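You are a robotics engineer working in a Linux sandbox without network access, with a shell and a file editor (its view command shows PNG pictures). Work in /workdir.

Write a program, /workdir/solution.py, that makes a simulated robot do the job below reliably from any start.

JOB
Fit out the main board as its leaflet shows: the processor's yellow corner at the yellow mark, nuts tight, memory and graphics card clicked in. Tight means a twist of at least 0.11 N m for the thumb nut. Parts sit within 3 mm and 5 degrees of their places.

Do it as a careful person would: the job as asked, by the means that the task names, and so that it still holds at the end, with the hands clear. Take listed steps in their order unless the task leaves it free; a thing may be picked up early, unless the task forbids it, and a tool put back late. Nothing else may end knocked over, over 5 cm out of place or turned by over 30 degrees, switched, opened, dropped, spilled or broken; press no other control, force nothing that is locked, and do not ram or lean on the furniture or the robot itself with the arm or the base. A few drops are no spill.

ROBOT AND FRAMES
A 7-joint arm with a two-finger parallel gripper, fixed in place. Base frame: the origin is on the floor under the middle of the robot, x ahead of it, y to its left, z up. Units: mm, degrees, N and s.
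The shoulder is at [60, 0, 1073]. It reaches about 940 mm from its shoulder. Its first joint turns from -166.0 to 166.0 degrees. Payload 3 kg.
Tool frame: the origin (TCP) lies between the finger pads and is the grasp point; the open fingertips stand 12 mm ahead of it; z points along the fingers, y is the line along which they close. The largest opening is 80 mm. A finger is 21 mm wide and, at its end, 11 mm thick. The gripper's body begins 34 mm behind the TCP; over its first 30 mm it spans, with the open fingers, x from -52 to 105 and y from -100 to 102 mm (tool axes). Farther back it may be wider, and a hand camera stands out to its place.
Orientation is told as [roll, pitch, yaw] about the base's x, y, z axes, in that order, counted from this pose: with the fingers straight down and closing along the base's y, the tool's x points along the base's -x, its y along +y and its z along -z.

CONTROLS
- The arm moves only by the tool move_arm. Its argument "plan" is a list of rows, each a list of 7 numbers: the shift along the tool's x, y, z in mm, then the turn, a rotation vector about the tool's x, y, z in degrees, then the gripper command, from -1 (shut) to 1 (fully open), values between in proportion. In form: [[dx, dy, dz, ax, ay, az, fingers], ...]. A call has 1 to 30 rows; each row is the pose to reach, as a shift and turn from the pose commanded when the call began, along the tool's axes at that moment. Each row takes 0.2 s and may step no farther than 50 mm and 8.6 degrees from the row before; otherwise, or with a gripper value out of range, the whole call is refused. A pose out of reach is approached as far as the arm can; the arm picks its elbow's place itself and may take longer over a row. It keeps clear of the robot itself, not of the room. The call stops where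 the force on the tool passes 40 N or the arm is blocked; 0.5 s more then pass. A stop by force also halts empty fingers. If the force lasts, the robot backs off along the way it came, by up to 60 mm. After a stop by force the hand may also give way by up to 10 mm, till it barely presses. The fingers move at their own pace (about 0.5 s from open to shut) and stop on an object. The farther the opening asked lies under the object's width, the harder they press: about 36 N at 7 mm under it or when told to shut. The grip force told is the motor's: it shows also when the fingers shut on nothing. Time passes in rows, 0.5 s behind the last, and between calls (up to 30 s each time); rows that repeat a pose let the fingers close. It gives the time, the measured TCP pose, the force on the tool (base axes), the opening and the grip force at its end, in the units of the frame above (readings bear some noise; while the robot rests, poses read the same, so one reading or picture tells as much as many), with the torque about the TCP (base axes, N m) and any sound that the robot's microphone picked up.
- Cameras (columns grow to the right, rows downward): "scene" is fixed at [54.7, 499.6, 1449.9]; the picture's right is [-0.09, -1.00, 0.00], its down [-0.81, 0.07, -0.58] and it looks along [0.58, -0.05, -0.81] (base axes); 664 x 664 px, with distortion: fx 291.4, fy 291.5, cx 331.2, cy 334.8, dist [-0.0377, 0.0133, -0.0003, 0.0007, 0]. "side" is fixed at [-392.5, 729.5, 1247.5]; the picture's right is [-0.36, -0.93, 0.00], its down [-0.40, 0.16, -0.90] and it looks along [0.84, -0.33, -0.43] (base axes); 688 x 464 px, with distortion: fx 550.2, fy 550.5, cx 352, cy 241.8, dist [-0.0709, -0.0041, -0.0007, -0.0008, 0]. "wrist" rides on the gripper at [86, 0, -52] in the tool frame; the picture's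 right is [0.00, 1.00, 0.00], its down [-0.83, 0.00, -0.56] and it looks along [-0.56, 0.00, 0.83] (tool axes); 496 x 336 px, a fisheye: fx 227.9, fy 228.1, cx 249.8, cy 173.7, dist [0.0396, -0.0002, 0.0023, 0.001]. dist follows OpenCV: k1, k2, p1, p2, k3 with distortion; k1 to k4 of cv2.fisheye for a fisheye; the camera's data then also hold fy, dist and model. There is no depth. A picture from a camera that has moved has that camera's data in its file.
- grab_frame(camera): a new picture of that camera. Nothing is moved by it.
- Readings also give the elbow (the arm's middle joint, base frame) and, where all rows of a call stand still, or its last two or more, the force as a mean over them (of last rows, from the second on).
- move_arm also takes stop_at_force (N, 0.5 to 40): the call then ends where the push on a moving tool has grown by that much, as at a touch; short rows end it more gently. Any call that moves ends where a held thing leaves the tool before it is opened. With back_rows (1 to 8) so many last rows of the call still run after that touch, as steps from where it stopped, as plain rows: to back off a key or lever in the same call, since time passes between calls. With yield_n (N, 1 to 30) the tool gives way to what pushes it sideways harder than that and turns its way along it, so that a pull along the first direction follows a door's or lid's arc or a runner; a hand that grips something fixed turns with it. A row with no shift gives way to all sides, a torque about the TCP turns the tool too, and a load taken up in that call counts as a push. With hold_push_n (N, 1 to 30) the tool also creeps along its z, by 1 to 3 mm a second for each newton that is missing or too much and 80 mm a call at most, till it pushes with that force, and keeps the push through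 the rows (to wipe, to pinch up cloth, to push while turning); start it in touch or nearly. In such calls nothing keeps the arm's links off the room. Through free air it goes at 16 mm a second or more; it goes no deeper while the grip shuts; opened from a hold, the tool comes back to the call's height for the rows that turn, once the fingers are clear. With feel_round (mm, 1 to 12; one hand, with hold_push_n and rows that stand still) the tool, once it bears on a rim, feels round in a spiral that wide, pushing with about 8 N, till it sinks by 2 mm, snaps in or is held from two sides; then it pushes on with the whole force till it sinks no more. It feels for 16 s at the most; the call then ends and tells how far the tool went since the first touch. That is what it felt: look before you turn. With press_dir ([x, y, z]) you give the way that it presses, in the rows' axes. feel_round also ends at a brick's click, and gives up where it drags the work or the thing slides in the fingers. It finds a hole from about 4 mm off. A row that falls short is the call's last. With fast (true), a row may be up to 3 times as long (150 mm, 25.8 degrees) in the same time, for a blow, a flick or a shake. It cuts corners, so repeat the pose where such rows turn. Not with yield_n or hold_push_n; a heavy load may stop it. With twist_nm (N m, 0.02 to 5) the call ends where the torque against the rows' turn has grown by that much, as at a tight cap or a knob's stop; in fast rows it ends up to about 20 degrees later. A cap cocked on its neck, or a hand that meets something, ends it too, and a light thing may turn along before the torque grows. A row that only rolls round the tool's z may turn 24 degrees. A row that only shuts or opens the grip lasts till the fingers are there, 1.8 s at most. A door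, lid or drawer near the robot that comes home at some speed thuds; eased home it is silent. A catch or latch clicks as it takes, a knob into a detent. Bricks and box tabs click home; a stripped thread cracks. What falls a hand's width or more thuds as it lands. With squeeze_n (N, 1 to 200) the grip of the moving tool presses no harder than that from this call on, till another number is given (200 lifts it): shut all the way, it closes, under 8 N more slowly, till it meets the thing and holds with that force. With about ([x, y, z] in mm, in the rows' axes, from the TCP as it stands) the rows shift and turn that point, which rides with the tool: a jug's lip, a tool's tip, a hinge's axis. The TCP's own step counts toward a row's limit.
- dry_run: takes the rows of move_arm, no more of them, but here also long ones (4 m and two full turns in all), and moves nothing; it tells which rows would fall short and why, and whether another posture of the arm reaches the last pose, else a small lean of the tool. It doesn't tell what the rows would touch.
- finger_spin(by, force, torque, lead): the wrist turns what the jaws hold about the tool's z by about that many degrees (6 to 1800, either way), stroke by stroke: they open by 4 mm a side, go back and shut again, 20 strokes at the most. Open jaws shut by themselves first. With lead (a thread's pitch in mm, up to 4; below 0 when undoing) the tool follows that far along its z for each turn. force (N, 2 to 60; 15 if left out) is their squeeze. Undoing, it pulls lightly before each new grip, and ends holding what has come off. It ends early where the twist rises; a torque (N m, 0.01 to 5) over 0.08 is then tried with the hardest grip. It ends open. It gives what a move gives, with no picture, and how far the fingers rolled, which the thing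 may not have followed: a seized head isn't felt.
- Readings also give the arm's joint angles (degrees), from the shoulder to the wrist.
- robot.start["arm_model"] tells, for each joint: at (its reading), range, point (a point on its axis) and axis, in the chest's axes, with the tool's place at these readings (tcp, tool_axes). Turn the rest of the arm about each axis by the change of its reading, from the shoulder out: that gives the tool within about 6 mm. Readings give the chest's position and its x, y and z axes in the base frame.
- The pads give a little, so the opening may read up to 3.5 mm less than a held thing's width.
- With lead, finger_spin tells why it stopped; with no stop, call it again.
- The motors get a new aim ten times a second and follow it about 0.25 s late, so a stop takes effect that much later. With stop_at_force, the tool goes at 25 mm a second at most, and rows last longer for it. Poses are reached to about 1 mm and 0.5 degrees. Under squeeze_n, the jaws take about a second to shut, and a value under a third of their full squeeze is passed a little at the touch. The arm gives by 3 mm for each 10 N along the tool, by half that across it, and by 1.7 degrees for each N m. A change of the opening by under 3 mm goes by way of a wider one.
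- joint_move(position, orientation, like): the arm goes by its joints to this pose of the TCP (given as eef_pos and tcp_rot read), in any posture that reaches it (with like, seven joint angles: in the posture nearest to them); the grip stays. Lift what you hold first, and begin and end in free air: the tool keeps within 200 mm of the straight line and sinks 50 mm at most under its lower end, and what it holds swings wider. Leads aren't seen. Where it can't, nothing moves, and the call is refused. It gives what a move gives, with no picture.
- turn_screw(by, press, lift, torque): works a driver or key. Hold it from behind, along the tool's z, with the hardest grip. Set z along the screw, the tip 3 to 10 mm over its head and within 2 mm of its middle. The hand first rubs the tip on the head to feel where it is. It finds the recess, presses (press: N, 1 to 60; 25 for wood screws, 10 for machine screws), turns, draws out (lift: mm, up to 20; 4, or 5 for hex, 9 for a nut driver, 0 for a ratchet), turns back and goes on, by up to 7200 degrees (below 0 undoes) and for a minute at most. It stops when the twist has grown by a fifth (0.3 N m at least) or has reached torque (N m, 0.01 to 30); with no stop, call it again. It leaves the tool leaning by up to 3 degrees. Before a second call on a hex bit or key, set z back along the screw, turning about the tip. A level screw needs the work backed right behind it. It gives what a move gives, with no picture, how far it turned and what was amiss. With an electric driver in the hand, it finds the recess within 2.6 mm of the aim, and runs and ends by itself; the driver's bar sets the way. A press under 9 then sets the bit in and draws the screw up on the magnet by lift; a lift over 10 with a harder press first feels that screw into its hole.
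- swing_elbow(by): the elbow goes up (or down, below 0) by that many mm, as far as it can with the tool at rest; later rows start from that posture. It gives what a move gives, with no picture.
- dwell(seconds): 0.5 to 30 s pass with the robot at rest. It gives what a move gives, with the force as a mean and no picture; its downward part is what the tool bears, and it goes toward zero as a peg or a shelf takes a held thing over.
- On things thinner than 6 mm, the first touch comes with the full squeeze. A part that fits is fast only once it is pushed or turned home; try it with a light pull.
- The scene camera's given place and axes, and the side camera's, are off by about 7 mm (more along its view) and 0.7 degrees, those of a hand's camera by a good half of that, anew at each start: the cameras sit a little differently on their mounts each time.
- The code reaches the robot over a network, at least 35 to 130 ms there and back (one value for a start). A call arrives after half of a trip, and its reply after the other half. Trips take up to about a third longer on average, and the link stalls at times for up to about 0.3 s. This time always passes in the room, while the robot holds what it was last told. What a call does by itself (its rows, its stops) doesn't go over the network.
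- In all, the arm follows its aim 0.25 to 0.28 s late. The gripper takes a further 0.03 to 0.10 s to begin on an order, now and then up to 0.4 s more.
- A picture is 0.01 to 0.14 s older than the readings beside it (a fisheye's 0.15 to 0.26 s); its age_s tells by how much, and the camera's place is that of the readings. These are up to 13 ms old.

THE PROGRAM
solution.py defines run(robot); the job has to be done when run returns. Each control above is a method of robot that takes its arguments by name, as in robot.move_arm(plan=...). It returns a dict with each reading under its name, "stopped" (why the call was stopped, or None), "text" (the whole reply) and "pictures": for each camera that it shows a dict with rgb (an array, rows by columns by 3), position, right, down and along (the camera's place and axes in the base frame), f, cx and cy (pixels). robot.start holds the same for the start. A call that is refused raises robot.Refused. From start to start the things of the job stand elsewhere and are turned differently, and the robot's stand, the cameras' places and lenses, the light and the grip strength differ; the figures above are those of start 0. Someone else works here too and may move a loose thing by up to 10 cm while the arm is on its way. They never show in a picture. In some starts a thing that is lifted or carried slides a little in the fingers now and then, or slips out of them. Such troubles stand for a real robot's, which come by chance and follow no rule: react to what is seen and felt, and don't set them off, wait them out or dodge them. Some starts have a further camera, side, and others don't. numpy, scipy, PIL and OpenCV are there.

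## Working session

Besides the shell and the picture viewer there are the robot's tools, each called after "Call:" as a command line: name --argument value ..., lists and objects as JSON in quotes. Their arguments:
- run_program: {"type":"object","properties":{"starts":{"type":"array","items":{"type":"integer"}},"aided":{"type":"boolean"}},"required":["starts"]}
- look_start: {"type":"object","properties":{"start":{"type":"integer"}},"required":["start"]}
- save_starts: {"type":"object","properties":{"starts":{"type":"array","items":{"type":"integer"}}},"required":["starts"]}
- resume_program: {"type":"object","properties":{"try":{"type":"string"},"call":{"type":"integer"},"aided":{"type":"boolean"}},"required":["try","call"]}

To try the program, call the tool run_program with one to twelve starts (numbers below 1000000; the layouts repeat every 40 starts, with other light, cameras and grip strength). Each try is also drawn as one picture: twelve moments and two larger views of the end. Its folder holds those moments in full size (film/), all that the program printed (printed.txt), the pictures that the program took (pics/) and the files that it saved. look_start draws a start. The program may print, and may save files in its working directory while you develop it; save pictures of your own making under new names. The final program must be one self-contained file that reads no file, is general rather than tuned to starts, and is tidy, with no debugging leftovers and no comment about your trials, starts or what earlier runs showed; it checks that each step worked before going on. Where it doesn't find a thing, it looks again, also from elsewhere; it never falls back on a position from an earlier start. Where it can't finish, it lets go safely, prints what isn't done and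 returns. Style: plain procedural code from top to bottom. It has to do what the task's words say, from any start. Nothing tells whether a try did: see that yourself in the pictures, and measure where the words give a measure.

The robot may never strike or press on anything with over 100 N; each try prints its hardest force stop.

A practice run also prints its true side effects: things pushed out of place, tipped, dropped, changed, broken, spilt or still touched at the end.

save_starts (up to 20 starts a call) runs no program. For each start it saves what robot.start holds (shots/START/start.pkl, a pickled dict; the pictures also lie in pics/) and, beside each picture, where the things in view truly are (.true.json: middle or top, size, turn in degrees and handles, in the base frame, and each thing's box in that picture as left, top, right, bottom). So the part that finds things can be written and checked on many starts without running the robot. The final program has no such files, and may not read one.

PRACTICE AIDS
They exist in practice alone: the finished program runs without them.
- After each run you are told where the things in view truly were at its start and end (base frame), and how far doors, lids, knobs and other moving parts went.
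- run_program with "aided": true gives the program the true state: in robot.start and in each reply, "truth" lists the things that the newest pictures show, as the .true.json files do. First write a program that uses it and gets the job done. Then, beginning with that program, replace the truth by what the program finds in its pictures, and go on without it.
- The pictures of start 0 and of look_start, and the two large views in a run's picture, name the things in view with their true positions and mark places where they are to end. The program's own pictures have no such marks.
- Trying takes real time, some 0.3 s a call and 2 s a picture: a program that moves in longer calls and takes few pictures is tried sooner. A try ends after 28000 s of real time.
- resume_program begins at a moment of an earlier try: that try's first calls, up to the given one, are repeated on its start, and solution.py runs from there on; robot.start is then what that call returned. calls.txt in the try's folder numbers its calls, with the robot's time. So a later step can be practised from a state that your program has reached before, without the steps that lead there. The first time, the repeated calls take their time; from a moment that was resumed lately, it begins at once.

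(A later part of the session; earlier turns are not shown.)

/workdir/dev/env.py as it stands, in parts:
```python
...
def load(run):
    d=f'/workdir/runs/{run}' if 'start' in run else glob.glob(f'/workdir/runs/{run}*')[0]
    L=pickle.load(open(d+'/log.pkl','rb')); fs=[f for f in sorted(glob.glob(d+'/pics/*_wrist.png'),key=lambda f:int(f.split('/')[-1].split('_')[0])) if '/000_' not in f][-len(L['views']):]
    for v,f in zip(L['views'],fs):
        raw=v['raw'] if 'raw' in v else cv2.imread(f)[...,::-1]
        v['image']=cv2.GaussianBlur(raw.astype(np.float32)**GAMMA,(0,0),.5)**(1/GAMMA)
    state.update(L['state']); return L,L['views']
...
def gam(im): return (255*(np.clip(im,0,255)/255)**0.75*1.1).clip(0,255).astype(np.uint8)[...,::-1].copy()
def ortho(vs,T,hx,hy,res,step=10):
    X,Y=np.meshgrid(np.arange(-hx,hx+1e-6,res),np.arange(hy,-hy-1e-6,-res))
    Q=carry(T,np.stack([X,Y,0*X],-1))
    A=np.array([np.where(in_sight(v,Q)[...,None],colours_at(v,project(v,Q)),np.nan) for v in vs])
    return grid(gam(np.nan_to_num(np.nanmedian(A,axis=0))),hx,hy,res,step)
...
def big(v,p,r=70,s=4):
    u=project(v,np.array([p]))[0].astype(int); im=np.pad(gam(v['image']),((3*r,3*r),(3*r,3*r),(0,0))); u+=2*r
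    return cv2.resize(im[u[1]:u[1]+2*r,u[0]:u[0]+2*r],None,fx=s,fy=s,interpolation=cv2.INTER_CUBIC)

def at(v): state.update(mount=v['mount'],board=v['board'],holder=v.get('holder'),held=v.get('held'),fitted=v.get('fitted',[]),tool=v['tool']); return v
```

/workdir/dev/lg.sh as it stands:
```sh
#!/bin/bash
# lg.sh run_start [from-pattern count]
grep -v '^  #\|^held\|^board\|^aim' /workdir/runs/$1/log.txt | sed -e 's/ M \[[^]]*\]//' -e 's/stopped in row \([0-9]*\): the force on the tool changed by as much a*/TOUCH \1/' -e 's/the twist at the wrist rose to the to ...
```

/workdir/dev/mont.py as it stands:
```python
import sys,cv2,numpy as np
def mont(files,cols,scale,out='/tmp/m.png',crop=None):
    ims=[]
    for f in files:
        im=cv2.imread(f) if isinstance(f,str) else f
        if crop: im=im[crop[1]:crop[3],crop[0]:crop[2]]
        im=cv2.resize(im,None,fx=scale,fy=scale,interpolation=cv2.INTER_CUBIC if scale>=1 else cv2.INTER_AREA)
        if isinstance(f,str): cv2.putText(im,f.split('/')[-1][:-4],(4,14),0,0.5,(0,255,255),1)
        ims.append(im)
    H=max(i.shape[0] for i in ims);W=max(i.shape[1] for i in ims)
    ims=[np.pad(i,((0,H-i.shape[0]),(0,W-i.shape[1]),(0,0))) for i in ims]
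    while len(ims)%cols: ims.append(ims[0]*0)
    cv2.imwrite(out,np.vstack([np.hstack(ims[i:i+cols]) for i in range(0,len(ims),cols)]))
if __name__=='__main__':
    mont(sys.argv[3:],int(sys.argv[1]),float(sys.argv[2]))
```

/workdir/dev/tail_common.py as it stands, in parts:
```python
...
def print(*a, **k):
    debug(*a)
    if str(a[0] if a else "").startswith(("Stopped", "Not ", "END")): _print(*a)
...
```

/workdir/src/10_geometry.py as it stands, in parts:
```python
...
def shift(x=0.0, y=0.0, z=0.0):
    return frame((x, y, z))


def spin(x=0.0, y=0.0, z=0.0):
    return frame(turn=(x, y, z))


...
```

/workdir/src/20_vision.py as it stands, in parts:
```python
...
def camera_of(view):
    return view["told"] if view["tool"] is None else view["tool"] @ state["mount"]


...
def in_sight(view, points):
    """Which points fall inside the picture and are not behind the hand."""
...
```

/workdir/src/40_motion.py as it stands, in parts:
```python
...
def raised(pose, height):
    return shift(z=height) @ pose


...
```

View /tmp/m.png

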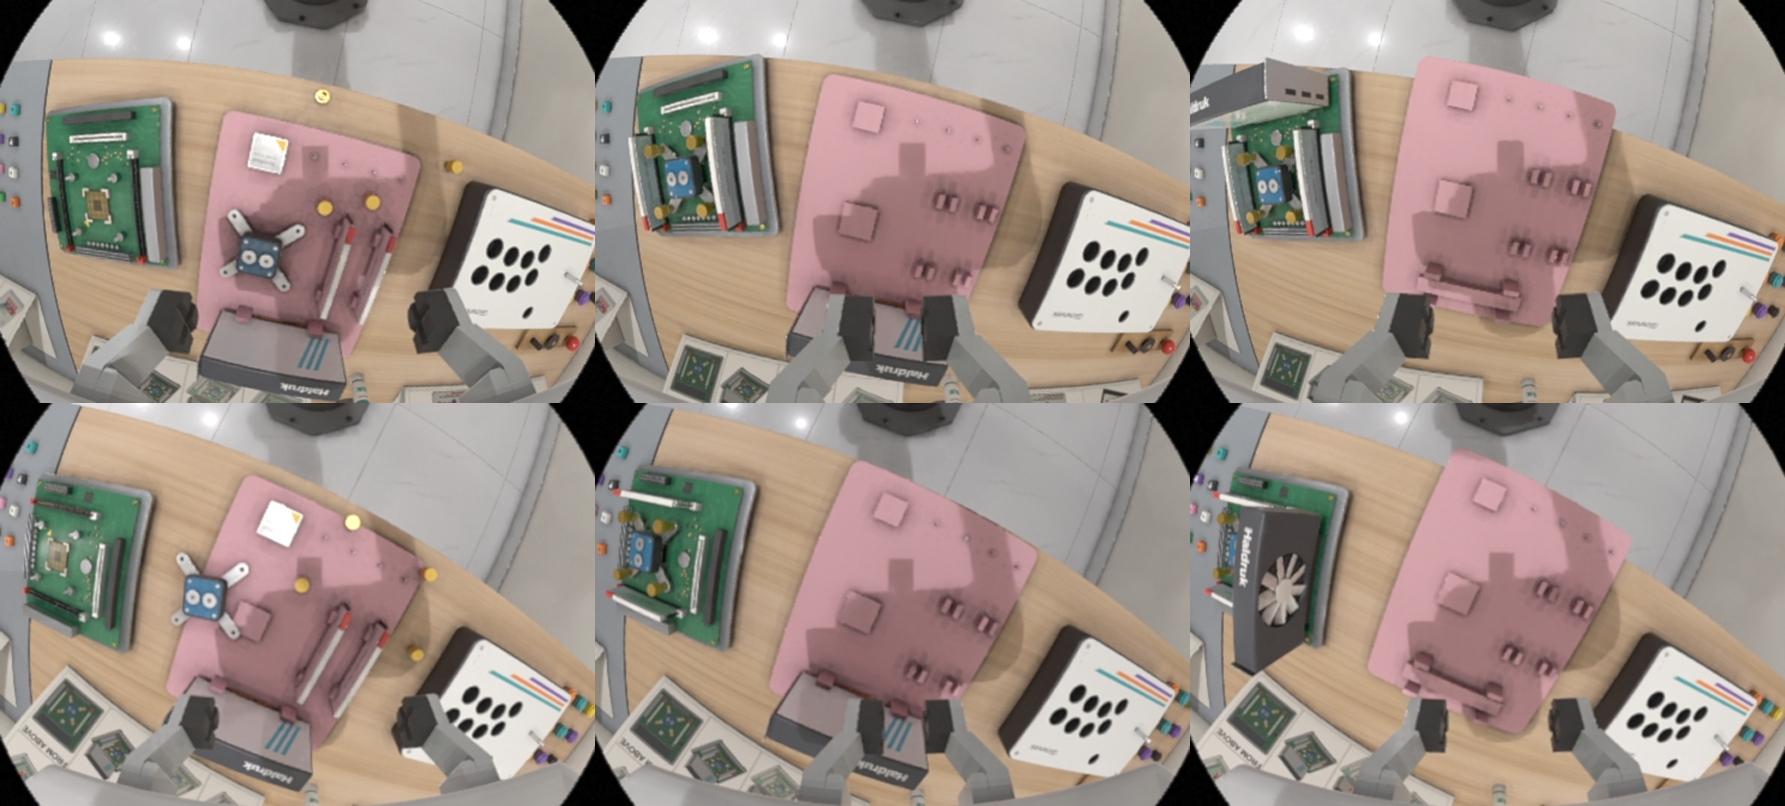

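```bash
cd /workdir && cat > /tmp/a.py <<'E'
exec(open('/workdir/dev/env.py').read())
ims=[]
for r,h in (('020_start42',shift(426.98,607.16,749)@spin(z=-44.7)),('020_start5',shift(297.46,665.27,749)@spin(z=-44.7))):
    L,V=load(r)
    hs=[v for v in V if 'find_holder' in v['tag']]
    v=at(hs[-1]); ims.append(ortho([v],raised(h,-9)@shift(0,-150),220,60,.6,20))
mont(ims,1,1.3)
E
python /tmp/a.py; dev/lg.sh 020_start26 | grep -v '^spin\|^fitted' | awk '/thumb nut/ && /=====/{c++} c>=3' | head -90 | cut -c1-170
```

```text
===== thumb nut
see thumb nut (287.48 555.22 761.92 | yaw 0.00 tilt 0.05) [0.64, 0.61, 0.85]
grasp thumb nut 0 (0.00 0.00 18.00 | 127.28 -127.28 -0.00) tool (287.49 555.22 779.92 | yaw 90.00 tilt 0.05)
see thumb nut (287.64 555.24 761.90 | yaw -0.01 tilt 0.14) [0.89, 0.86, 0.86]
shut t 916.3 F [0.0, -0.01, 0.0] w 14.6 37.8 |  
down (0.17 -0.39 4.31 | 0.26 0.00 0.07) t 939.1 F [-0.4, 0.2, -0.3] w 14.1 38.0 | TOUCH 8 
===== thumb nut
see thumb nut (348.84 799.38 752.96 | yaw 0.00 tilt 0.03) [0.78, 0.75, 0.75]
grasp thumb nut 140 (-1.88 -3.26 17.34 | -145.57 -84.04 -25.67) tool (346.96 796.11 770.30 | yaw -120.00 tilt 20.02)
see thumb nut (349.21 798.31 752.89 | yaw 0.00 tilt 0.06) [0.81, 0.78, 0.78]
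shut t 1177.9 F [-3.65, -3.75, 9.98] w 14.1 38.2 |  
turn nut -20 20 10 (369.28 526.94 771.02 | yaw -160.33 tilt 0.35) tool (370.36 529.91 790.13 | yaw 80.00 tilt 19.75)
TROUBLE the arm was stopped on its way
 t 1183.1 F [-0.7, -0.4, -0.5] w 0.2 27.4 | stopped in row 12: the held thing left the tool; the command 
holder (411.92 653.61 748.98 | yaw -44.87 tilt 0.00) 0.56
survey 
   memory stick (373.98 683.83 769.42 | yaw -45.04 tilt 0.01) 0.91 
   graphics card (494.43 735.75 806.16 | yaw -44.99 tilt 0.86) 0.88 
   thumb nut (301.57 778.46 748.01 | yaw -128.05 tilt 90.01) 0.86 
   memory stick (340.51 717.41 769.48 | yaw -45.02 tilt 0.01) 0.81
see thumb nut (301.62 778.78 747.98 | yaw 48.76 tilt 90.00) [0.88, 0.85, 0.85]
grasp thumb nut 653 (0.00 7.00 7.00 | 69.28 -69.28 69.28) tool (306.78 774.04 754.98 | yaw 137.39 tilt 0.00)
TROUBLE the thumb nut cannot be reached where it lies
 t 1212.4 F [-0.18, 0.3, 0.12] w 80.1 0.0 |  
holder (411.80 653.68 748.98 | yaw -44.89 tilt 0.00) 0.55
survey 
   graphics card (494.12 734.92 806.60 | yaw -45.07 tilt 0.84) 0.90 
   thumb nut (301.81 777.79 748.00 | yaw -128.08 tilt 90.01) 0.85 
   memory stick (340.24 717.32 769.43 | yaw -45.74 tilt 0.02) 0.82 
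   memory stick (374.14 683.89 769.49 | yaw -45.01 tilt 0.01) 0.81
see thumb nut (301.95 778.39 747.99 | yaw 47.11 tilt 89.99) [0.89, 0.86, 0.86]
grasp thumb nut 646 (0.00 7.00 7.00 | 69.28 -69.28 69.28) tool (307.08 773.63 754.99 | yaw 137.13 tilt 0.01)
TROUBLE the thumb nut cannot be reached where it lies
 t 1240.9 F [-0.02, 0.4, -0.07] w 80.1 0.0 |  
holder (411.74 653.62 748.98 | yaw -44.84 tilt 0.00) 0.56
survey 
   graphics card (493.96 734.99 806.76 | yaw -44.97 tilt 0.87) 0.89 
   memory stick (373.65 683.58 769.41 | yaw -44.98 tilt 0.02) 0.88 
   thumb nut (301.41 778.04 747.98 | yaw 45.87 tilt 89.99) 0.84 
   memory stick (340.05 717.49 769.45 | yaw -46.08 tilt 0.01) 0.84
see thumb nut (301.88 778.45 747.96 | yaw 47.71 tilt 89.97) [0.86, 0.85, 0.84]
grasp thumb nut 650 (0.00 7.00 7.00 | 69.28 -69.28 69.28) tool (307.04 773.72 754.96 | yaw 137.53 tilt 0.03)
TROUBLE the thumb nut cannot be reached where it lies
 t 1270.4 F [0.67, 0.15, 0.26] w 80.1 0.0 |  
holder (411.56 653.57 748.98 | yaw -44.90 tilt 0.00) 0.56
survey 
   memory stick (373.46 683.50 769.40 | yaw -45.16 tilt 0.01) 0.89 
   graphics card (494.02 735.07 806.33 | yaw -45.10 tilt 0.85) 0.88 
   thumb nut (301.26 778.03 748.00 | yaw -127.34 tilt 90.00) 0.84 
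   memory stick (340.07 716.99 769.52 | yaw -45.15 tilt 0.01) 0.81
see thumb nut (301.81 778.51 748.00 | yaw -132.02 tilt 90.00) [0.89, 0.86, 0.86]
grasp thumb nut 652 (0.00 7.00 7.00 | 69.28 -69.28 69.28) tool (307.01 773.82 755.00 | yaw 137.95 tilt 0.00)
TROUBLE the thumb nut cannot be reached where it lies
 t 1299.2 F [0.43, 0.4, -0.15] w 80.1 0.0 |  
holder (411.64 653.81 748.97 | yaw -44.86 tilt 0.00) 0.56
survey 
   thumb nut (301.23 778.07 748.01 | yaw 45.43 tilt 89.99) 0.92 
   graphics card (493.92 735.23 806.61 | yaw -45.08 tilt 0.83) 0.89 
   memory stick (373.56 683.83 769.43 | yaw -44.86 tilt 0.02) 0.80 
   memory stick (340.08 717.49 769.45 | yaw -45.37 tilt 0.01) 0.80
see thumb nut (301.66 778.17 747.96 | yaw 47.57 tilt 89.97) [0.88, 0.85, 0.85]
grasp thumb nut 643 (0.00 7.00 7.00 | 69.28 -69.28 69.28) tool (306.82 773.44 754.96 | yaw 137.50 tilt 0.03)
TROUBLE the thumb nut cannot be reached where it lies
 t 1328.0 F [-0.07, 0.25, 0.29] w 80.1 0.0 |  
holder (411.68 653.93 748.97 | yaw -44.90 tilt 0.00) 0.55
survey 
   memory stick (373.80 684.04 769.39 | yaw -45.04 tilt 0.03) 0.93 
   graphics card (494.24 735.53 806.35 | yaw -45.13 tilt 0.95) 0.89 
   thumb nut (301.39 778.28 748.00 | yaw -127.50 tilt 90.00) 0.85 
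   memory stick (340.30 717.56 769.45 | yaw -45.22 tilt 0.02) 0.83
see thumb nut (301.78 778.24 747.98 | yaw 48.88 tilt 89.99) [0.88, 0.85, 0.81]
grasp thumb nut 653 (0.00 7.00 7.00 | 69.28 -69.28 69.28) tool (307.06 773.64 754.98 | yaw 138.98 tilt 0.01)
TROUBLE the thumb nut cannot be reached where it lies
 t 1357.6 F [-0.06, 0.26, -0.1] w 80.1 0.1 |  
Stopped: the thumb nut cannot be reached where it lies. Not fitted: thumb nut, memory stick, memory stick, graphics card.
END real 1399 cpu 198 {'grab_frame': (105, 209), 'move_arm': (284, 522), 'finger_spin': (15, 394)} fitted 5
```

View /tmp/m.png

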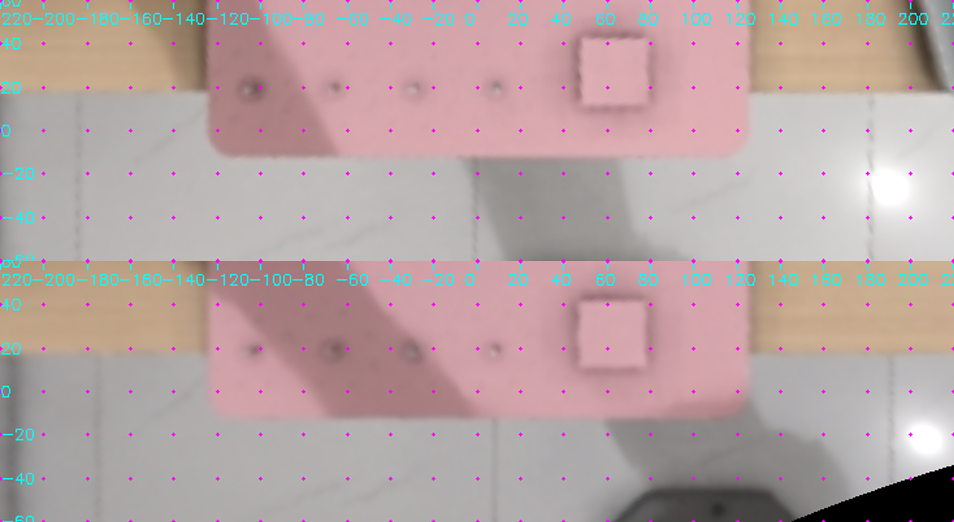

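```bash
cd /workdir && for d in runs/019_* runs/020_*; do echo "$(basename $d): left=$(grep -c 'left the tool' $d/log.txt) slid=$(grep -c 'slid?' $d/log.txt) thud=$(grep -c 'heard thud' $d/log.txt) | $(grep TROUBLE $d/log.txt | sort | uniq -c | sed 's/TROUBLE the//' | tr -s ' ' | tr '\n' ';' | cut -c1-230)"; done; echo; dev/lg.sh 020_start11 | grep -v '^spin\|^fitted' | grep -n -B22 -A26 -m1 'TROUBLE' | cut -c1-170
```

```text
019_start13: left=0 slid=2 thud=0 |  2 thumb nut is no longer where it was seen;
019_start15: left=0 slid=2 thud=0 | 
019_start16: left=0 slid=2 thud=0 |  6 thumb nut is no longer where it was seen;
019_start2: left=0 slid=0 thud=0 |  6 thumb nut is no longer where it was seen;
019_start26: left=1 slid=0 thud=1 |  6 arm was stopped on its way; 1 hand met something on its way to the thumb nut; 1 thumb nut cannot be reached where it lies;
019_start35: left=0 slid=0 thud=0 |  6 board cannot be reached;
019_start36: left=0 slid=4 thud=0 |  1 fingers missed the water block; 1 holder did not slide;
019_start6: left=0 slid=0 thud=0 |  6 board cannot be reached;
020_start11: left=1 slid=2 thud=0 |  1 arm was stopped on its way; 1 hand met something on its way to the thumb nut; 6 thumb nut cannot be reached where it lies;
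020_start16: left=1 slid=9 thud=0 |  1 arm was stopped on its way; 1 graphics card did not click in; 6 graphics card is not seen in the hand;
020_start26: left=4 slid=4 thud=0 |  4 arm was stopped on its way; 6 thumb nut cannot be reached where it lies;
020_start3: left=0 slid=0 thud=0 | 
020_start33: left=0 slid=3 thud=0 |  6 thumb nut is no longer where it was seen; 1 thumb nut is not seen in the hand;
020_start35: left=0 slid=14 thud=0 |  7 graphics card did not click in;
020_start4: left=1 slid=1 thud=1 |  2 TROUBLE no memory stick was found; 1 arm was stopped on its way; 4 memory stick is no longer where it was seen;
020_start42: left=0 slid=1 thud=0 |  7 holder did not slide;
020_start5: left=0 slid=2 thud=0 |  7 holder did not slide; 1 thumb nut is no longer where it was seen;
020_start6: left=3 slid=1 thud=1 |  3 arm was stopped on its way; 1 fingers missed the processor;
020_start7: left=0 slid=11 thud=0 |  2 graphics card did not click in; 5 graphics card is not seen in the hand;
020_start8: left=0 slid=32 thud=0 |  4 graphics card did not click in; 3 graphics card does not go in;

23-see water block (637.22 21.67 762.35 | yaw 81.65 tilt 2.89) [0.87]
24-shut t 112.3 F [0.1, 0.16, 0.22] w 49.5 39.7 |  
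25-slid? 0.07 0.79
26-down (-0.03 -0.31 0.69 | 0.20 -0.27 -0.31) t 133.7 F [-0.8, 0.0, -2.3] w 49.5 39.8 | TOUCH 15 
27-===== thumb nut
28-see thumb nut (547.14 136.92 761.95 | yaw 0.00 tilt 0.04) [0.93, 0.9, 0.9]
29-grasp thumb nut 0 (0.00 0.00 18.00 | 46.59 -173.87 -0.00) tool (547.13 136.91 779.95 | yaw 30.00 tilt 0.04)
30-see thumb nut (547.32 137.41 761.81 | yaw 0.00 tilt 0.07) [0.91, 0.88, 0.88]
31-shut t 160.9 F [0.03, 0.13, -0.31] w 14.7 39.8 |  
32-down (0.09 0.07 3.89 | 0.21 -0.18 0.25) t 205.7 F [-0.3, -0.3, 0.6] w 14.7 39.9 | TOUCH 10 
33-===== thumb nut
34-see thumb nut (502.24 279.41 752.98 | yaw 0.00 tilt 0.02) [0.87, 0.84, 0.85]
35-grasp thumb nut 1 (0.00 0.00 18.00 | 109.58 -142.80 -0.00) tool (502.25 279.40 770.98 | yaw 75.00 tilt 0.02)
36-see thumb nut (502.21 279.64 752.97 | yaw 0.00 tilt 0.03) [0.85, 0.82, 0.82]
37-shut t 490.5 F [-0.11, -0.08, 0.08] w 13.8 39.6 |  
38-down (0.16 0.26 7.84 | -0.13 0.05 -0.29) t 520.2 F [0.7, -0.9, -0.1] w 14.1 39.6 | TOUCH 7 
39-lean (-0.26 -0.03 4.64 | -0.10 0.14 -0.29) t 522.2 F [-1.25, 0.67, 2.48] w 14.1 39.8 |  
40-===== thumb nut
41-see thumb nut (566.02 270.51 752.97 | yaw 0.00 tilt 0.03) [0.83, 0.8, 0.8]
42-grasp thumb nut 1 (0.00 0.00 18.00 | 109.58 -142.80 -0.00) tool (566.02 270.50 770.97 | yaw 75.00 tilt 0.03)
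43-see thumb nut (566.18 270.76 752.95 | yaw 0.01 tilt 0.05) [0.88, 0.84, 0.84]
44-shut t 766.8 F [-0.1, -0.11, 0.08] w 14.4 40.4 |  
45:TROUBLE the arm was stopped on its way
46- t 769.1 F [-0.27, -0.11, 0.32] w 0.3 29.3 | stopped in row 8: the held thing left the tool; the commande 
47-holder (653.80 120.97 749.00 | yaw -89.59 tilt 0.00) 0.54
48-survey 
49-   graphics card (770.50 121.35 805.60 | yaw -89.89 tilt 0.65) 0.89 
50-   thumb nut (478.34 105.04 753.00 | yaw -0.00 tilt 0.00) 0.85 
51-   memory stick (647.56 219.35 769.41 | yaw -89.71 tilt 0.02) 0.81 
52-   memory stick (647.64 169.15 769.46 | yaw -89.60 tilt 0.00) 0.79 
53-   thumb nut (561.50 272.59 747.99 | yaw 76.30 tilt 90.00) 0.77
54-see thumb nut (478.44 106.14 753.01 | yaw -0.00 tilt 0.01) [0.92, 0.89, 0.89]
55-grasp thumb nut 0 (0.00 0.00 18.00 | 46.59 -173.87 -0.00) tool (478.44 106.14 771.01 | yaw 30.00 tilt 0.01)
56-see thumb nut (478.39 106.14 752.92 | yaw 0.00 tilt 0.02) [0.9, 0.87, 0.87]
57-shut t 822.8 F [-0.02, 0.06, -0.08] w 14.3 40.2 |  
58-down (-0.40 0.19 4.12 | -0.05 0.33 -0.17) t 847.6 F [-1.0, 0.5, -0.2] w 14.0 40.2 | TOUCH 10 
59-===== thumb nut
60-see thumb nut (563.62 272.03 748.02 | yaw 74.27 tilt 89.95) [0.72, 0.69, 0.69]
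61-grasp thumb nut 313 (0.00 7.00 7.00 | 69.28 -69.28 69.28) tool (570.35 270.14 755.03 | yaw 164.31 tilt 0.05)
62-TROUBLE the thumb nut cannot be reached where it lies
63- t 1051.7 F [-0.15, 0.26, -0.34] w 33.3 0.0 |  
64-holder (653.64 121.08 748.99 | yaw -89.58 tilt 0.00) 0.55
65-survey 
66-   graphics card (770.30 121.48 805.88 | yaw -89.88 tilt 0.63) 0.89 
67-   memory stick (647.56 169.36 769.50 | yaw -89.73 tilt 0.01) 0.84 
68-   memory stick (647.72 219.53 769.44 | yaw -89.52 tilt 0.01) 0.84 
69-   thumb nut (561.28 273.42 748.01 | yaw 68.28 tilt 90.00) 0.65
70-see thumb nut (563.58 272.51 748.04 | yaw 72.26 tilt 89.94) [0.72, 0.64, 0.64]
71-grasp thumb nut 232 (0.00 7.00 7.00 | 69.28 -69.28 69.28) tool (570.24 270.39 755.05 | yaw 162.36 tilt 0.06)
```

```bash
cd /workdir && dev/lg.sh 020_start33 | grep -v '^spin\|^fitted' | grep -n -B8 -A30 -m1 'TROUBLE' | cut -c1-170; echo ======; dev/lg.sh 020_start4 | grep -v '^spin\|^fitted' | grep -n -B10 -A30 -m1 'TROUBLE' | cut -c1-170
```

```text
45-shut t 684.2 F [0.01, 0.23, 0.09] w 13.9 40.6 |  
46-down (0.26 -0.46 4.06 | 0.14 0.05 0.01) t 717.7 F [0.0, -0.3, -0.8] w 13.9 40.7 | TOUCH 9 
47-===== thumb nut
48-see thumb nut (257.04 458.99 761.91 | yaw 0.00 tilt 0.05) [0.42, 0.84, 0.84]
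49-grasp thumb nut 0 (0.00 0.00 18.00 | 127.28 -127.28 -0.00) tool (257.05 458.99 779.91 | yaw 90.00 tilt 0.05)
50-see thumb nut (257.07 459.09 761.83 | yaw -0.01 tilt 0.13) [0.87, 0.84, 0.84]
51-shut t 938.7 F [0.05, 0.22, 0.29] w 14.3 40.6 |  
52-slid? 0.08 0.11
53:TROUBLE the thumb nut is not seen in the hand
54- t 945.1 F [0.07, -0.22, -0.15] w 0.2 30.4 |  
55-holder (354.30 512.89 749.00 | yaw -46.83 tilt 0.00) 0.54
56-survey 
57-   graphics card (439.62 592.78 805.25 | yaw -46.90 tilt 0.50) 0.90 
58-   memory stick (282.81 581.23 769.46 | yaw -46.66 tilt 0.01) 0.89 
59-   memory stick (317.35 544.36 769.43 | yaw -46.68 tilt 0.01) 0.79 
60-   thumb nut (-147.40 807.08 747.99 | yaw -2.23 tilt 90.00) 0.63 
61-   thumb nut (512.77 293.58 775.39 | yaw -164.34 tilt 89.99) 0.56 
62-   thumb nut (664.66 18.34 748.07 | yaw -118.78 tilt 89.99) 0.52
63-see thumb nut (-126.71 799.23 752.99 | yaw -0.00 tilt 0.01) [0.09, 0.12, 0.18]
64-TROUBLE the thumb nut is no longer where it was seen
65- t 1008.5 F [-0.09, 0.37, 0.15] w 79.7 0.1 |  
66-holder (354.28 513.07 748.99 | yaw -46.78 tilt 0.00) 0.55
67-survey 
68-   graphics card (439.47 592.96 805.25 | yaw -46.81 tilt 0.58) 0.90 
69-   memory stick (282.45 580.77 769.48 | yaw -46.53 tilt 0.01) 0.86 
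70-   memory stick (317.24 544.27 769.42 | yaw -46.48 tilt 0.02) 0.79 
71-   thumb nut (75.72 914.28 747.97 | yaw 140.48 tilt 90.00) 0.53 
72-   thumb nut (513.05 293.96 775.39 | yaw -163.59 tilt 89.99) 0.53 
73-   thumb nut (643.06 31.89 752.94 | yaw -0.00 tilt 0.00) 0.50
74-see thumb nut (78.88 915.49 747.96 | yaw 142.20 tilt 89.99) [0.19, 0.17]
75-TROUBLE the thumb nut is no longer where it was seen
76- t 1085.5 F [-0.02, 0.23, 0.07] w 79.7 0.0 |  
77-holder (354.03 513.01 748.99 | yaw -46.75 tilt 0.00) 0.53
78-survey 
79-   graphics card (439.13 592.37 805.36 | yaw -46.80 tilt 0.62) 0.90 
80-   memory stick (316.90 543.85 769.45 | yaw -46.36 tilt 0.01) 0.77 
81-   memory stick (282.30 580.55 769.45 | yaw -46.76 tilt 0.01) 0.76 
82-   thumb nut (511.70 295.04 775.39 | yaw -164.49 tilt 89.99) 0.51
83-see thumb nut (511.29 288.15 780.43 | yaw -0.00 tilt 0.01) [0.39, 0.47, 0.45]
======
58-lean (0.30 0.37 3.86 | 0.10 -0.09 0.21) t 1208.5 F [-2.52, -1.83, 5.62] w 6.5 33.4 |  
59-   heard snap t 1210.7
60-press (0.19 0.28 -0.94 | 0.10 -0.09 0.21) t 1210.7 F [-3.91, -2.94, 11.98] w 6.5 33.0 |  {'heard': 'snap'}
61-press (0.59 0.24 -1.04 | 0.10 -0.09 0.21) t 1213.0 F [-7.44, -5.53, 21.06] w 6.5 32.9 |  
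62-===== memory stick
63-see memory stick (320.60 684.90 769.28 | yaw -47.98 tilt 0.03) [0.69]
64-grasp memory stick 2 (0.00 0.00 17.00 | 127.28 -127.28 -0.00) tool (320.61 684.91 786.28 | yaw 42.02 tilt 0.03)
65-see memory stick (320.63 686.15 768.29 | yaw -48.21 tilt 0.07) [0.67]
66-shut t 1243.0 F [0.96, -0.62, 0.47] w 6.3 33.4 |  
67-   heard thud t 1248.2
68:TROUBLE the arm was stopped on its way
69- t 1248.2 F [2.5, -0.2, -0.9] w 0.0 23.0 | stopped in row 11: the held thing left the tool; the command {'heard': 'thud'}
70-holder (390.03 616.61 749.00 | yaw -48.20 tilt 0.00) 0.57
71-survey 
72-   graphics card (476.92 693.53 805.17 | yaw -48.29 tilt 0.75) 0.92 
73-   memory stick (387.22 625.12 769.47 | yaw -44.38 tilt 0.02) 0.61 
74-   memory stick (372.05 610.04 769.52 | yaw -42.83 tilt 0.01) 0.57 
75-   memory stick (583.78 328.47 787.91 | yaw -82.18 tilt 0.00) 0.54
76-see memory stick (383.23 625.18 769.57 | yaw -44.60 tilt 0.01) [0.36, 0.33, 0.33]
77-TROUBLE the memory stick is no longer where it was seen
78- t 1346.7 F [-0.05, 0.0, 0.09] w 80.0 0.0 |  
79-holder (390.08 616.66 748.99 | yaw -48.22 tilt 0.00) 0.59
80-survey 
81-   graphics card (476.96 693.48 805.38 | yaw -48.27 tilt 0.69) 0.89 
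82-   memory stick (589.80 329.22 787.98 | yaw -81.95 tilt 0.02) 0.60 
83-   memory stick (372.39 610.13 769.52 | yaw -43.27 tilt 0.01) 0.59 
84-   memory stick (370.61 632.88 769.50 | yaw -42.82 tilt 0.00) 0.50
85-see memory stick (526.16 363.66 787.60 | yaw 6.89 tilt 0.04) [0.11, 0.29, 0.24]
86-TROUBLE the memory stick is no longer where it was seen
87- t 1441.2 F [-0.13, 0.29, 0.23] w 80.0 0.0 |  
88-holder (390.07 616.45 748.99 | yaw -48.16 tilt 0.00) 0.57
89-survey 
90-   graphics card (476.75 693.27 805.46 | yaw -48.23 tilt 0.64) 0.93 
91-   memory stick (373.23 610.15 769.52 | yaw -43.19 tilt 0.02) 0.58
92-see memory stick (371.48 611.70 769.61 | yaw -43.02 tilt 0.01) [0.32, 0.27, 0.32]
93-TROUBLE the memory stick is no longer where it was seen
94- t 1535.5 F [-0.24, 0.16, 0.03] w 80.0 0.0 |  
95-holder (390.07 616.48 748.99 | yaw -48.13 tilt 0.00) 0.58
96-survey 
97-   graphics card (476.73 693.31 805.80 | yaw -48.24 tilt 0.68) 0.90 
98-   memory stick (366.27 633.08 769.47 | yaw -42.83 tilt 0.01) 0.52
```

```bash
cd /workdir && for r in 020_start26 020_start6 020_start16 019_start26; do echo "== $r"; dev/lg.sh $r | grep -v '^spin\|^fitted\|^   [mg]\|^holder\|^survey' | grep -B3 -A4 'left the tool' | cut -c1-150; done; cat runs/020_start33/printed.txt | tail; grep -n . runs/020_start33/calls.txt | sed -n '1,3p'
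```

```text
== 020_start26
shut t 110.1 F [0.21, 0.02, -0.16] w 38.6 38.0 |  
slid? 0.61 0.71
TROUBLE the arm was stopped on its way
 t 119.7 F [-0.3, 0.0, -0.1] w 0.0 29.8 | stopped in row 3: the held thing left the tool; the commande 
   water block (443.96 620.74 766.45 | yaw -44.99 tilt 0.20) 0.92 
   thumb nut (270.32 729.81 753.00 | yaw -0.00 tilt 0.03) 0.87 
   thumb nut (286.57 554.94 762.00 | yaw -0.00 tilt 0.01) 0.85 
   thumb nut (250.77 562.66 753.00 | yaw -0.00 tilt 0.01) 0.81 
--
shut t 188.1 F [-0.1, 0.16, 0.08] w 38.7 37.7 |  
slid? 0.62 0.66
TROUBLE the arm was stopped on its way
 t 210.5 F [-0.4, 0.3, -0.1] w 0.1 27.8 | stopped in row 7: the held thing left the tool; the commande 
   water block (443.99 621.00 766.36 | yaw -44.96 tilt 0.23) 0.92 
   thumb nut (270.44 730.13 752.99 | yaw -0.00 tilt 0.02) 0.86 
   thumb nut (284.01 555.27 753.00 | yaw -0.00 tilt 0.01) 0.85 
   thumb nut (348.85 799.97 752.98 | yaw 0.00 tilt 0.00) 0.83 
--
see thumb nut (270.77 729.99 752.95 | yaw -0.00 tilt 0.03) [0.82, 0.79, 0.79]
shut t 361.3 F [0.15, -0.1, 0.03] w 14.3 38.4 |  
TROUBLE the arm was stopped on its way
 t 367.6 F [1.1, -1.0, -0.4] w 0.1 26.3 | stopped in row 17: the held thing left the tool; the command 
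   thumb nut (349.16 798.34 752.98 | yaw 0.00 tilt 0.02) 0.88 
   thumb nut (284.32 555.04 753.00 | yaw -0.00 tilt 0.00) 0.85 
   thumb nut (251.31 563.08 753.01 | yaw -0.00 tilt 0.01) 0.81 
   thumb nut (489.50 600.31 761.98 | yaw 0.00 tilt 0.03) 0.81
--
shut t 1177.9 F [-3.65, -3.75, 9.98] w 14.1 38.2 |  
turn nut -20 20 10 (369.28 526.94 771.02 | yaw -160.33 tilt 0.35) tool (370.36 529.91 790.13 | yaw 80.00 tilt 19.75)
TROUBLE the arm was stopped on its way
 t 1183.1 F [-0.7, -0.4, -0.5] w 0.2 27.4 | stopped in row 12: the held thing left the tool; the command 
   thumb nut (301.57 778.46 748.01 | yaw -128.05 tilt 90.01) 0.86 
see thumb nut (301.62 778.78 747.98 | yaw 48.76 tilt 90.00) [0.88, 0.85, 0.85]
grasp thumb nut 653 (0.00 7.00 7.00 | 69.28 -69.28 69.28) tool (306.78 774.04 754.98 | yaw 137.39 tilt 0.00)
TROUBLE the thumb nut cannot be reached where it lies
== 020_start6
see thumb nut (303.58 649.61 762.19 | yaw -0.01 tilt 0.08) [0.88, 0.85, 0.85]
shut t 295.6 F [0.12, -0.01, -0.05] w 14.4 27.0 |  
TROUBLE the arm was stopped on its way
 t 297.9 F [-0.45, 0.09, -0.01] w 0.0 20.7 | stopped in row 8: the held thing left the tool; the commande 
   thumb nut (307.22 650.00 762.00 | yaw -0.00 tilt 0.01) 0.91 
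   thumb nut (260.25 628.88 762.00 | yaw -0.00 tilt 0.01) 0.91 
   thumb nut (196.72 526.78 752.98 | yaw 0.00 tilt 0.02) 0.82 
   thumb nut (186.27 623.60 761.98 | yaw 0.00 tilt 0.02) 0.75
--
shut t 342.9 F [0.04, -0.07, 0.11] w 14.6 27.3 |  
   heard thud t 348.2
TROUBLE the arm was stopped on its way
 t 348.2 F [2.5, -2.7, 0.4] w 0.1 20.2 | stopped in row 13: the held thing left the tool; the command {'heard': 'thud'}
   thumb nut (260.35 629.19 762.00 | yaw -0.00 tilt 0.02) 0.92 
   thumb nut (196.69 527.10 752.99 | yaw -0.00 tilt 0.02) 0.82 
   thumb nut (435.99 519.10 747.99 | yaw 21.96 tilt 90.01) 0.77 
   thumb nut (186.30 623.85 761.99 | yaw 0.00 tilt 0.01) 0.73
--
see thumb nut (195.66 527.54 752.91 | yaw 0.00 tilt 0.04) [0.76, 0.73, 0.73]
shut t 671.2 F [0.06, 0.05, 0.24] w 14.5 27.6 |  
TROUBLE the arm was stopped on its way
 t 676.3 F [0.0, -0.8, 0.2] w 0.1 19.2 | stopped in row 11: the held thing left the tool; the command 
   thumb nut (286.54 513.62 762.00 | yaw -0.00 tilt 0.01) 0.87 
   thumb nut (435.71 519.31 747.99 | yaw 20.78 tilt 90.00) 0.75 
   thumb nut (186.26 623.81 761.98 | yaw 0.00 tilt 0.01) 0.69
see thumb nut (286.07 515.00 762.00 | yaw 0.00 tilt 0.02) [0.9, 0.87, 0.87]
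== 020_start16
see thumb nut (443.45 518.32 771.00 | yaw 74.81 tilt 0.14) [0.85, 0.82, 0.82]
shut t 1104.2 F [-0.12, -0.06, -0.07] w 14.4 26.6 |  
TROUBLE the arm was stopped on its way
 t 1109.0 F [2.0, -2.6, -0.6] w 0.0 18.2 | stopped in row 10: the held thing left the tool; the command 
   thumb nut (574.74 490.57 752.99 | yaw 180.00 tilt 179.98) 0.87 
see thumb nut (573.33 492.09 753.03 | yaw 180.00 tilt 179.99) [0.52, 0.31, 0.46]
grasp thumb nut 127 (-3.26 -1.88 -3.34 | -26.10 -6.99 -148.02) tool (570.07 493.97 756.37 | yaw -30.00 tilt 19.99)
see thumb nut (573.93 490.97 753.31 | yaw 180.00 tilt 179.95) [0.64, 0.62, 0.61]
== 019_start26
shut t 102.0 F [0.0, 0.12, 0.33] w 38.8 38.1 |  
   heard thud t 105.7
TROUBLE the arm was stopped on its way
 t 105.7 F [0.2, -1.3, -1.4] w 0.0 28.7 | stopped in row 4: the held thing left the tool; the commande {'heard': 'thud'}
   water block (444.38 620.80 765.94 | yaw 135.07 tilt 0.15) 0.93 
   thumb nut (270.49 730.32 753.01 | yaw -0.00 tilt 0.01) 0.82 
   processor (369.97 524.96 760.94 | yaw -44.72 tilt 0.06) 0.80 
   thumb nut (349.70 798.35 753.01 | yaw -0.00 tilt 0.01) 0.79 
Stopped: the thumb nut is no longer where it was seen. Not fitted: thumb nut, memory stick, memory stick, graphics card.
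END real 1328 cpu 180 {'grab_frame': (119, 230), 'move_arm': (264, 520), 'finger_spin': (15, 321)} fitted 5
1:1 0.2 s grab_frame
2:2 3.1 s move_arm
3:3 3.3 s grab_frame
```

```bash
cd /workdir && python - <<'E'
import re,glob,numpy as np
for f in sorted(glob.glob('runs/01[6-9]*/log.txt')+glob.glob('runs/020*/log.txt')):
    kind=None; t=0; ts=0; n=0
    for l in open(f):
        if l.startswith('====='): kind=l[6:].strip()
        m=re.match(r'  #(\d+) t=(\d+)',l)
        if m: t=int(m[2]); n=int(m[1])
        m=re.match(r'shut t ([\d.]+)',l)
        if m: ts=float(m[1])
        m=re.match(r'held \((.*) \| (.*)\) (.*)',l)
        if m:
            d=np.array(m[1].split(),float); r=np.array(m[2].split(),float)
            if (np.linalg.norm(d)>1.8 or np.linalg.norm(r)>2.5) and float(m[3])>.45 and not (kind=='graphics card' and ('start8/' in f or 'start35/' in f)): print(f.split('/')[1],kind,'#%d'%n,'dt %.0f'%(t-ts),d,r,m[3])
E
```

```text
016_start33 processor real 102 #13 dt 5 [ 1.74  0.29 -2.42] [ 0.08 -4.82 -0.08] 0.75
016_start33 water block real 181 #29 dt 38 [0.1  0.03 4.02] [ 0.1  -0.23 -0.23] 0.7
017_start33 water block real 160 #20 dt 6 [0.03 0.01 3.86] [0.01 0.24 0.17] 0.81
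017_start33 memory stick real 435 #55 dt 103 [ 1.87  0.02 -5.39] [0.01 1.39 0.  ] 0.83
017_start33 memory stick real 597 #60 dt 7 [ 1.05  0.04 -2.95] [-0.   -0.22 -0.07] 0.76
017_start33 graphics card real 754 #75 dt 6 [-0.09 -0.01  3.73] [0.   0.64 0.11] 0.7
018_start0 memory stick #72 dt 3 [-2.3   0.32  2.16] [-0.03 -1.37 -0.13] 0.63
018_start0 memory stick #73 dt 8 [ 3.15 -0.58 -3.41] [-0.12  0.41  0.  ] 0.82
018_start0 memory stick #78 dt 2 [-1.02  0.09  3.41] [-0.07 -0.09 -0.09] 0.62
018_start0 memory stick #79 dt 7 [ 1.85 -0.7  -3.86] [-0.22  1.02  0.17] 0.62
020_start11 water block #16 dt 6 [-0.01 -0.03  5.29] [-0.03  0.98 -0.02] 0.79
020_start16 water block #17 dt 7 [ 0.6  -0.24  5.02] [-0.11  0.82  0.18] 0.73
020_start16 graphics card #84 dt 7 [-4.07 -0.2   7.45] [-0.1   1.68  0.13] 0.61
020_start35 thumb nut #34 dt 6 [-0.07  0.28  2.59] [-0.01  0.01 -0.  ] 0.94
020_start4 thumb nut #40 dt 8 [ 0.74 -0.04  1.92] [ 0.    0.07 -0.  ] 0.95
020_start5 graphics card #81 dt 6 [-0.83  0.81  3.49] [ 0.4   1.35 -0.41] 0.59
020_start6 graphics card #104 dt 7 [ 2.03 -0.02  1.02] [-0.    1.57 -0.24] 0.71
```

```bash
cd /workdir && cat > /tmp/a.py <<'E'
exec(open('/workdir/dev/env.py').read())
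ims=[]
for r,p in (('020_start4',(357,648,768)),('020_start33',(514,295,775)),('020_start11',(563,272,748))):
    L,V=load(r); c=[]
    for v in V[-40:]:
        at(v); 
        if in_sight(v,np.array([p],float))[0]: c.append((np.linalg.norm(camera_of(v)[:3,3]-p),v['n']))
    c.sort(); ch=[]
    for d,n in c:
        if all(np.linalg.norm(camera_of(V[n])[:3,3]-camera_of(V[m])[:3,3])>60 for m in ch): ch.append(n)
    print(r,ch[:3])
    for n in (ch*3)[:3]: ims.append(big(at(V[n]),p,100,2.5))
mont(ims,3,1)
E
python /tmp/a.py
```

```text
020_start4 [149, 135, 161]
020_start33 [94, 84, 104]
020_start11 [63, 44, 47]
```

View /tmp/m.png

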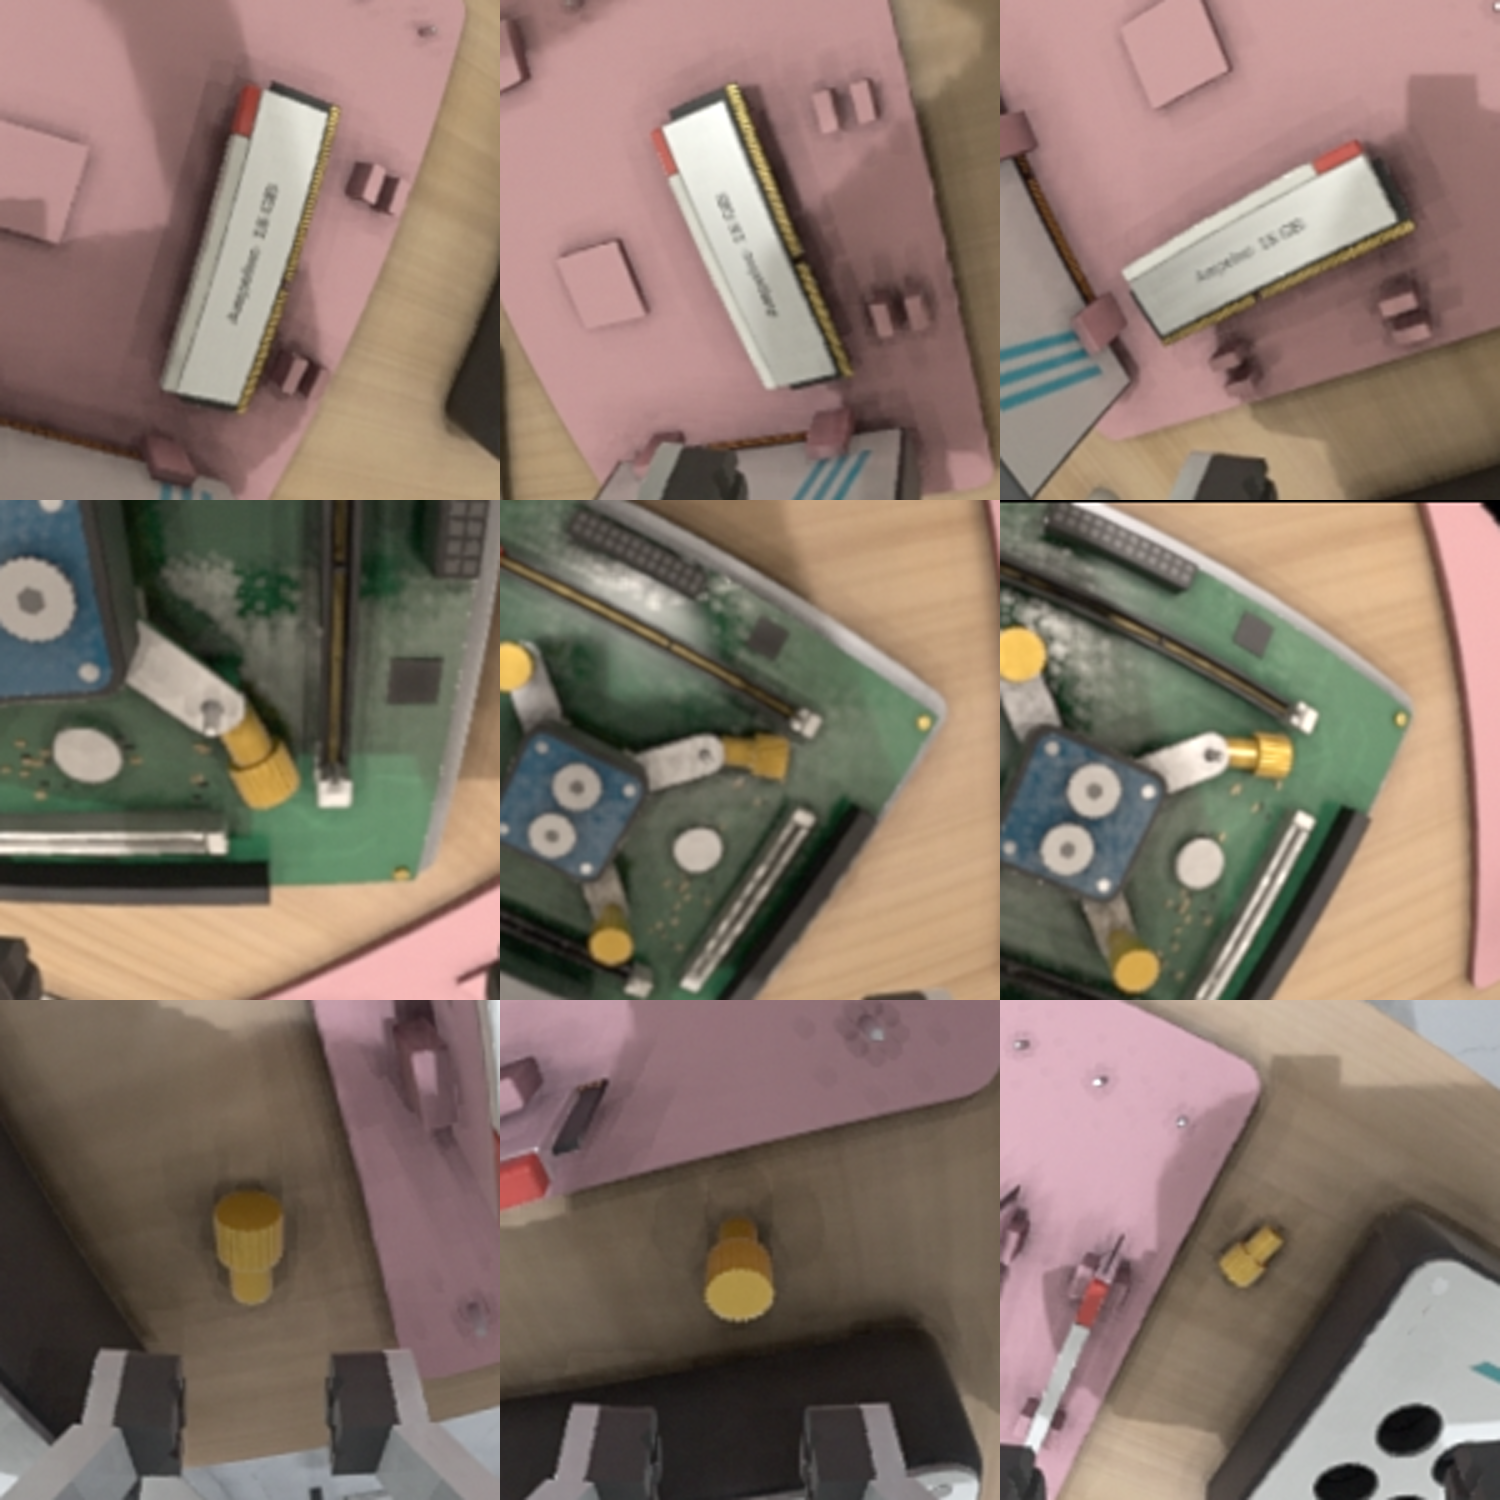

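```bash
cd /workdir
cat > /tmp/a.py <<'E'
exec(open('/workdir/dev/env.py').read())
ims=[]
for r in ('020_start35','020_start7','020_start3'):
    L,V=load(r)
    k=[i for i,v in enumerate(V) if v['held'] and v['held']['kind']=='graphics card'][0]
    print(r,k,[v['tag'] for v in V[k-2:k+2]])
    for v in (V[k-2],V[k-1],V[k+1]): ims.append(gam(v['image']))
mont(ims,3,1.3)
E
python /tmp/a.py
```

```text
020_start35 77 ['install/take/pick_up/look', 'persist/install/take/pick_up', 'run/persist/install/set_in', 'persist/install/set_in/aim_at']
020_start7 72 ['install/take/pick_up/look', 'persist/install/take/pick_up', 'run/persist/install/set_in', 'persist/install/set_in/aim_at']
020_start3 71 ['install/take/pick_up/look', 'persist/install/take/pick_up', 'run/persist/install/set_in', 'persist/install/set_in/aim_at']
```

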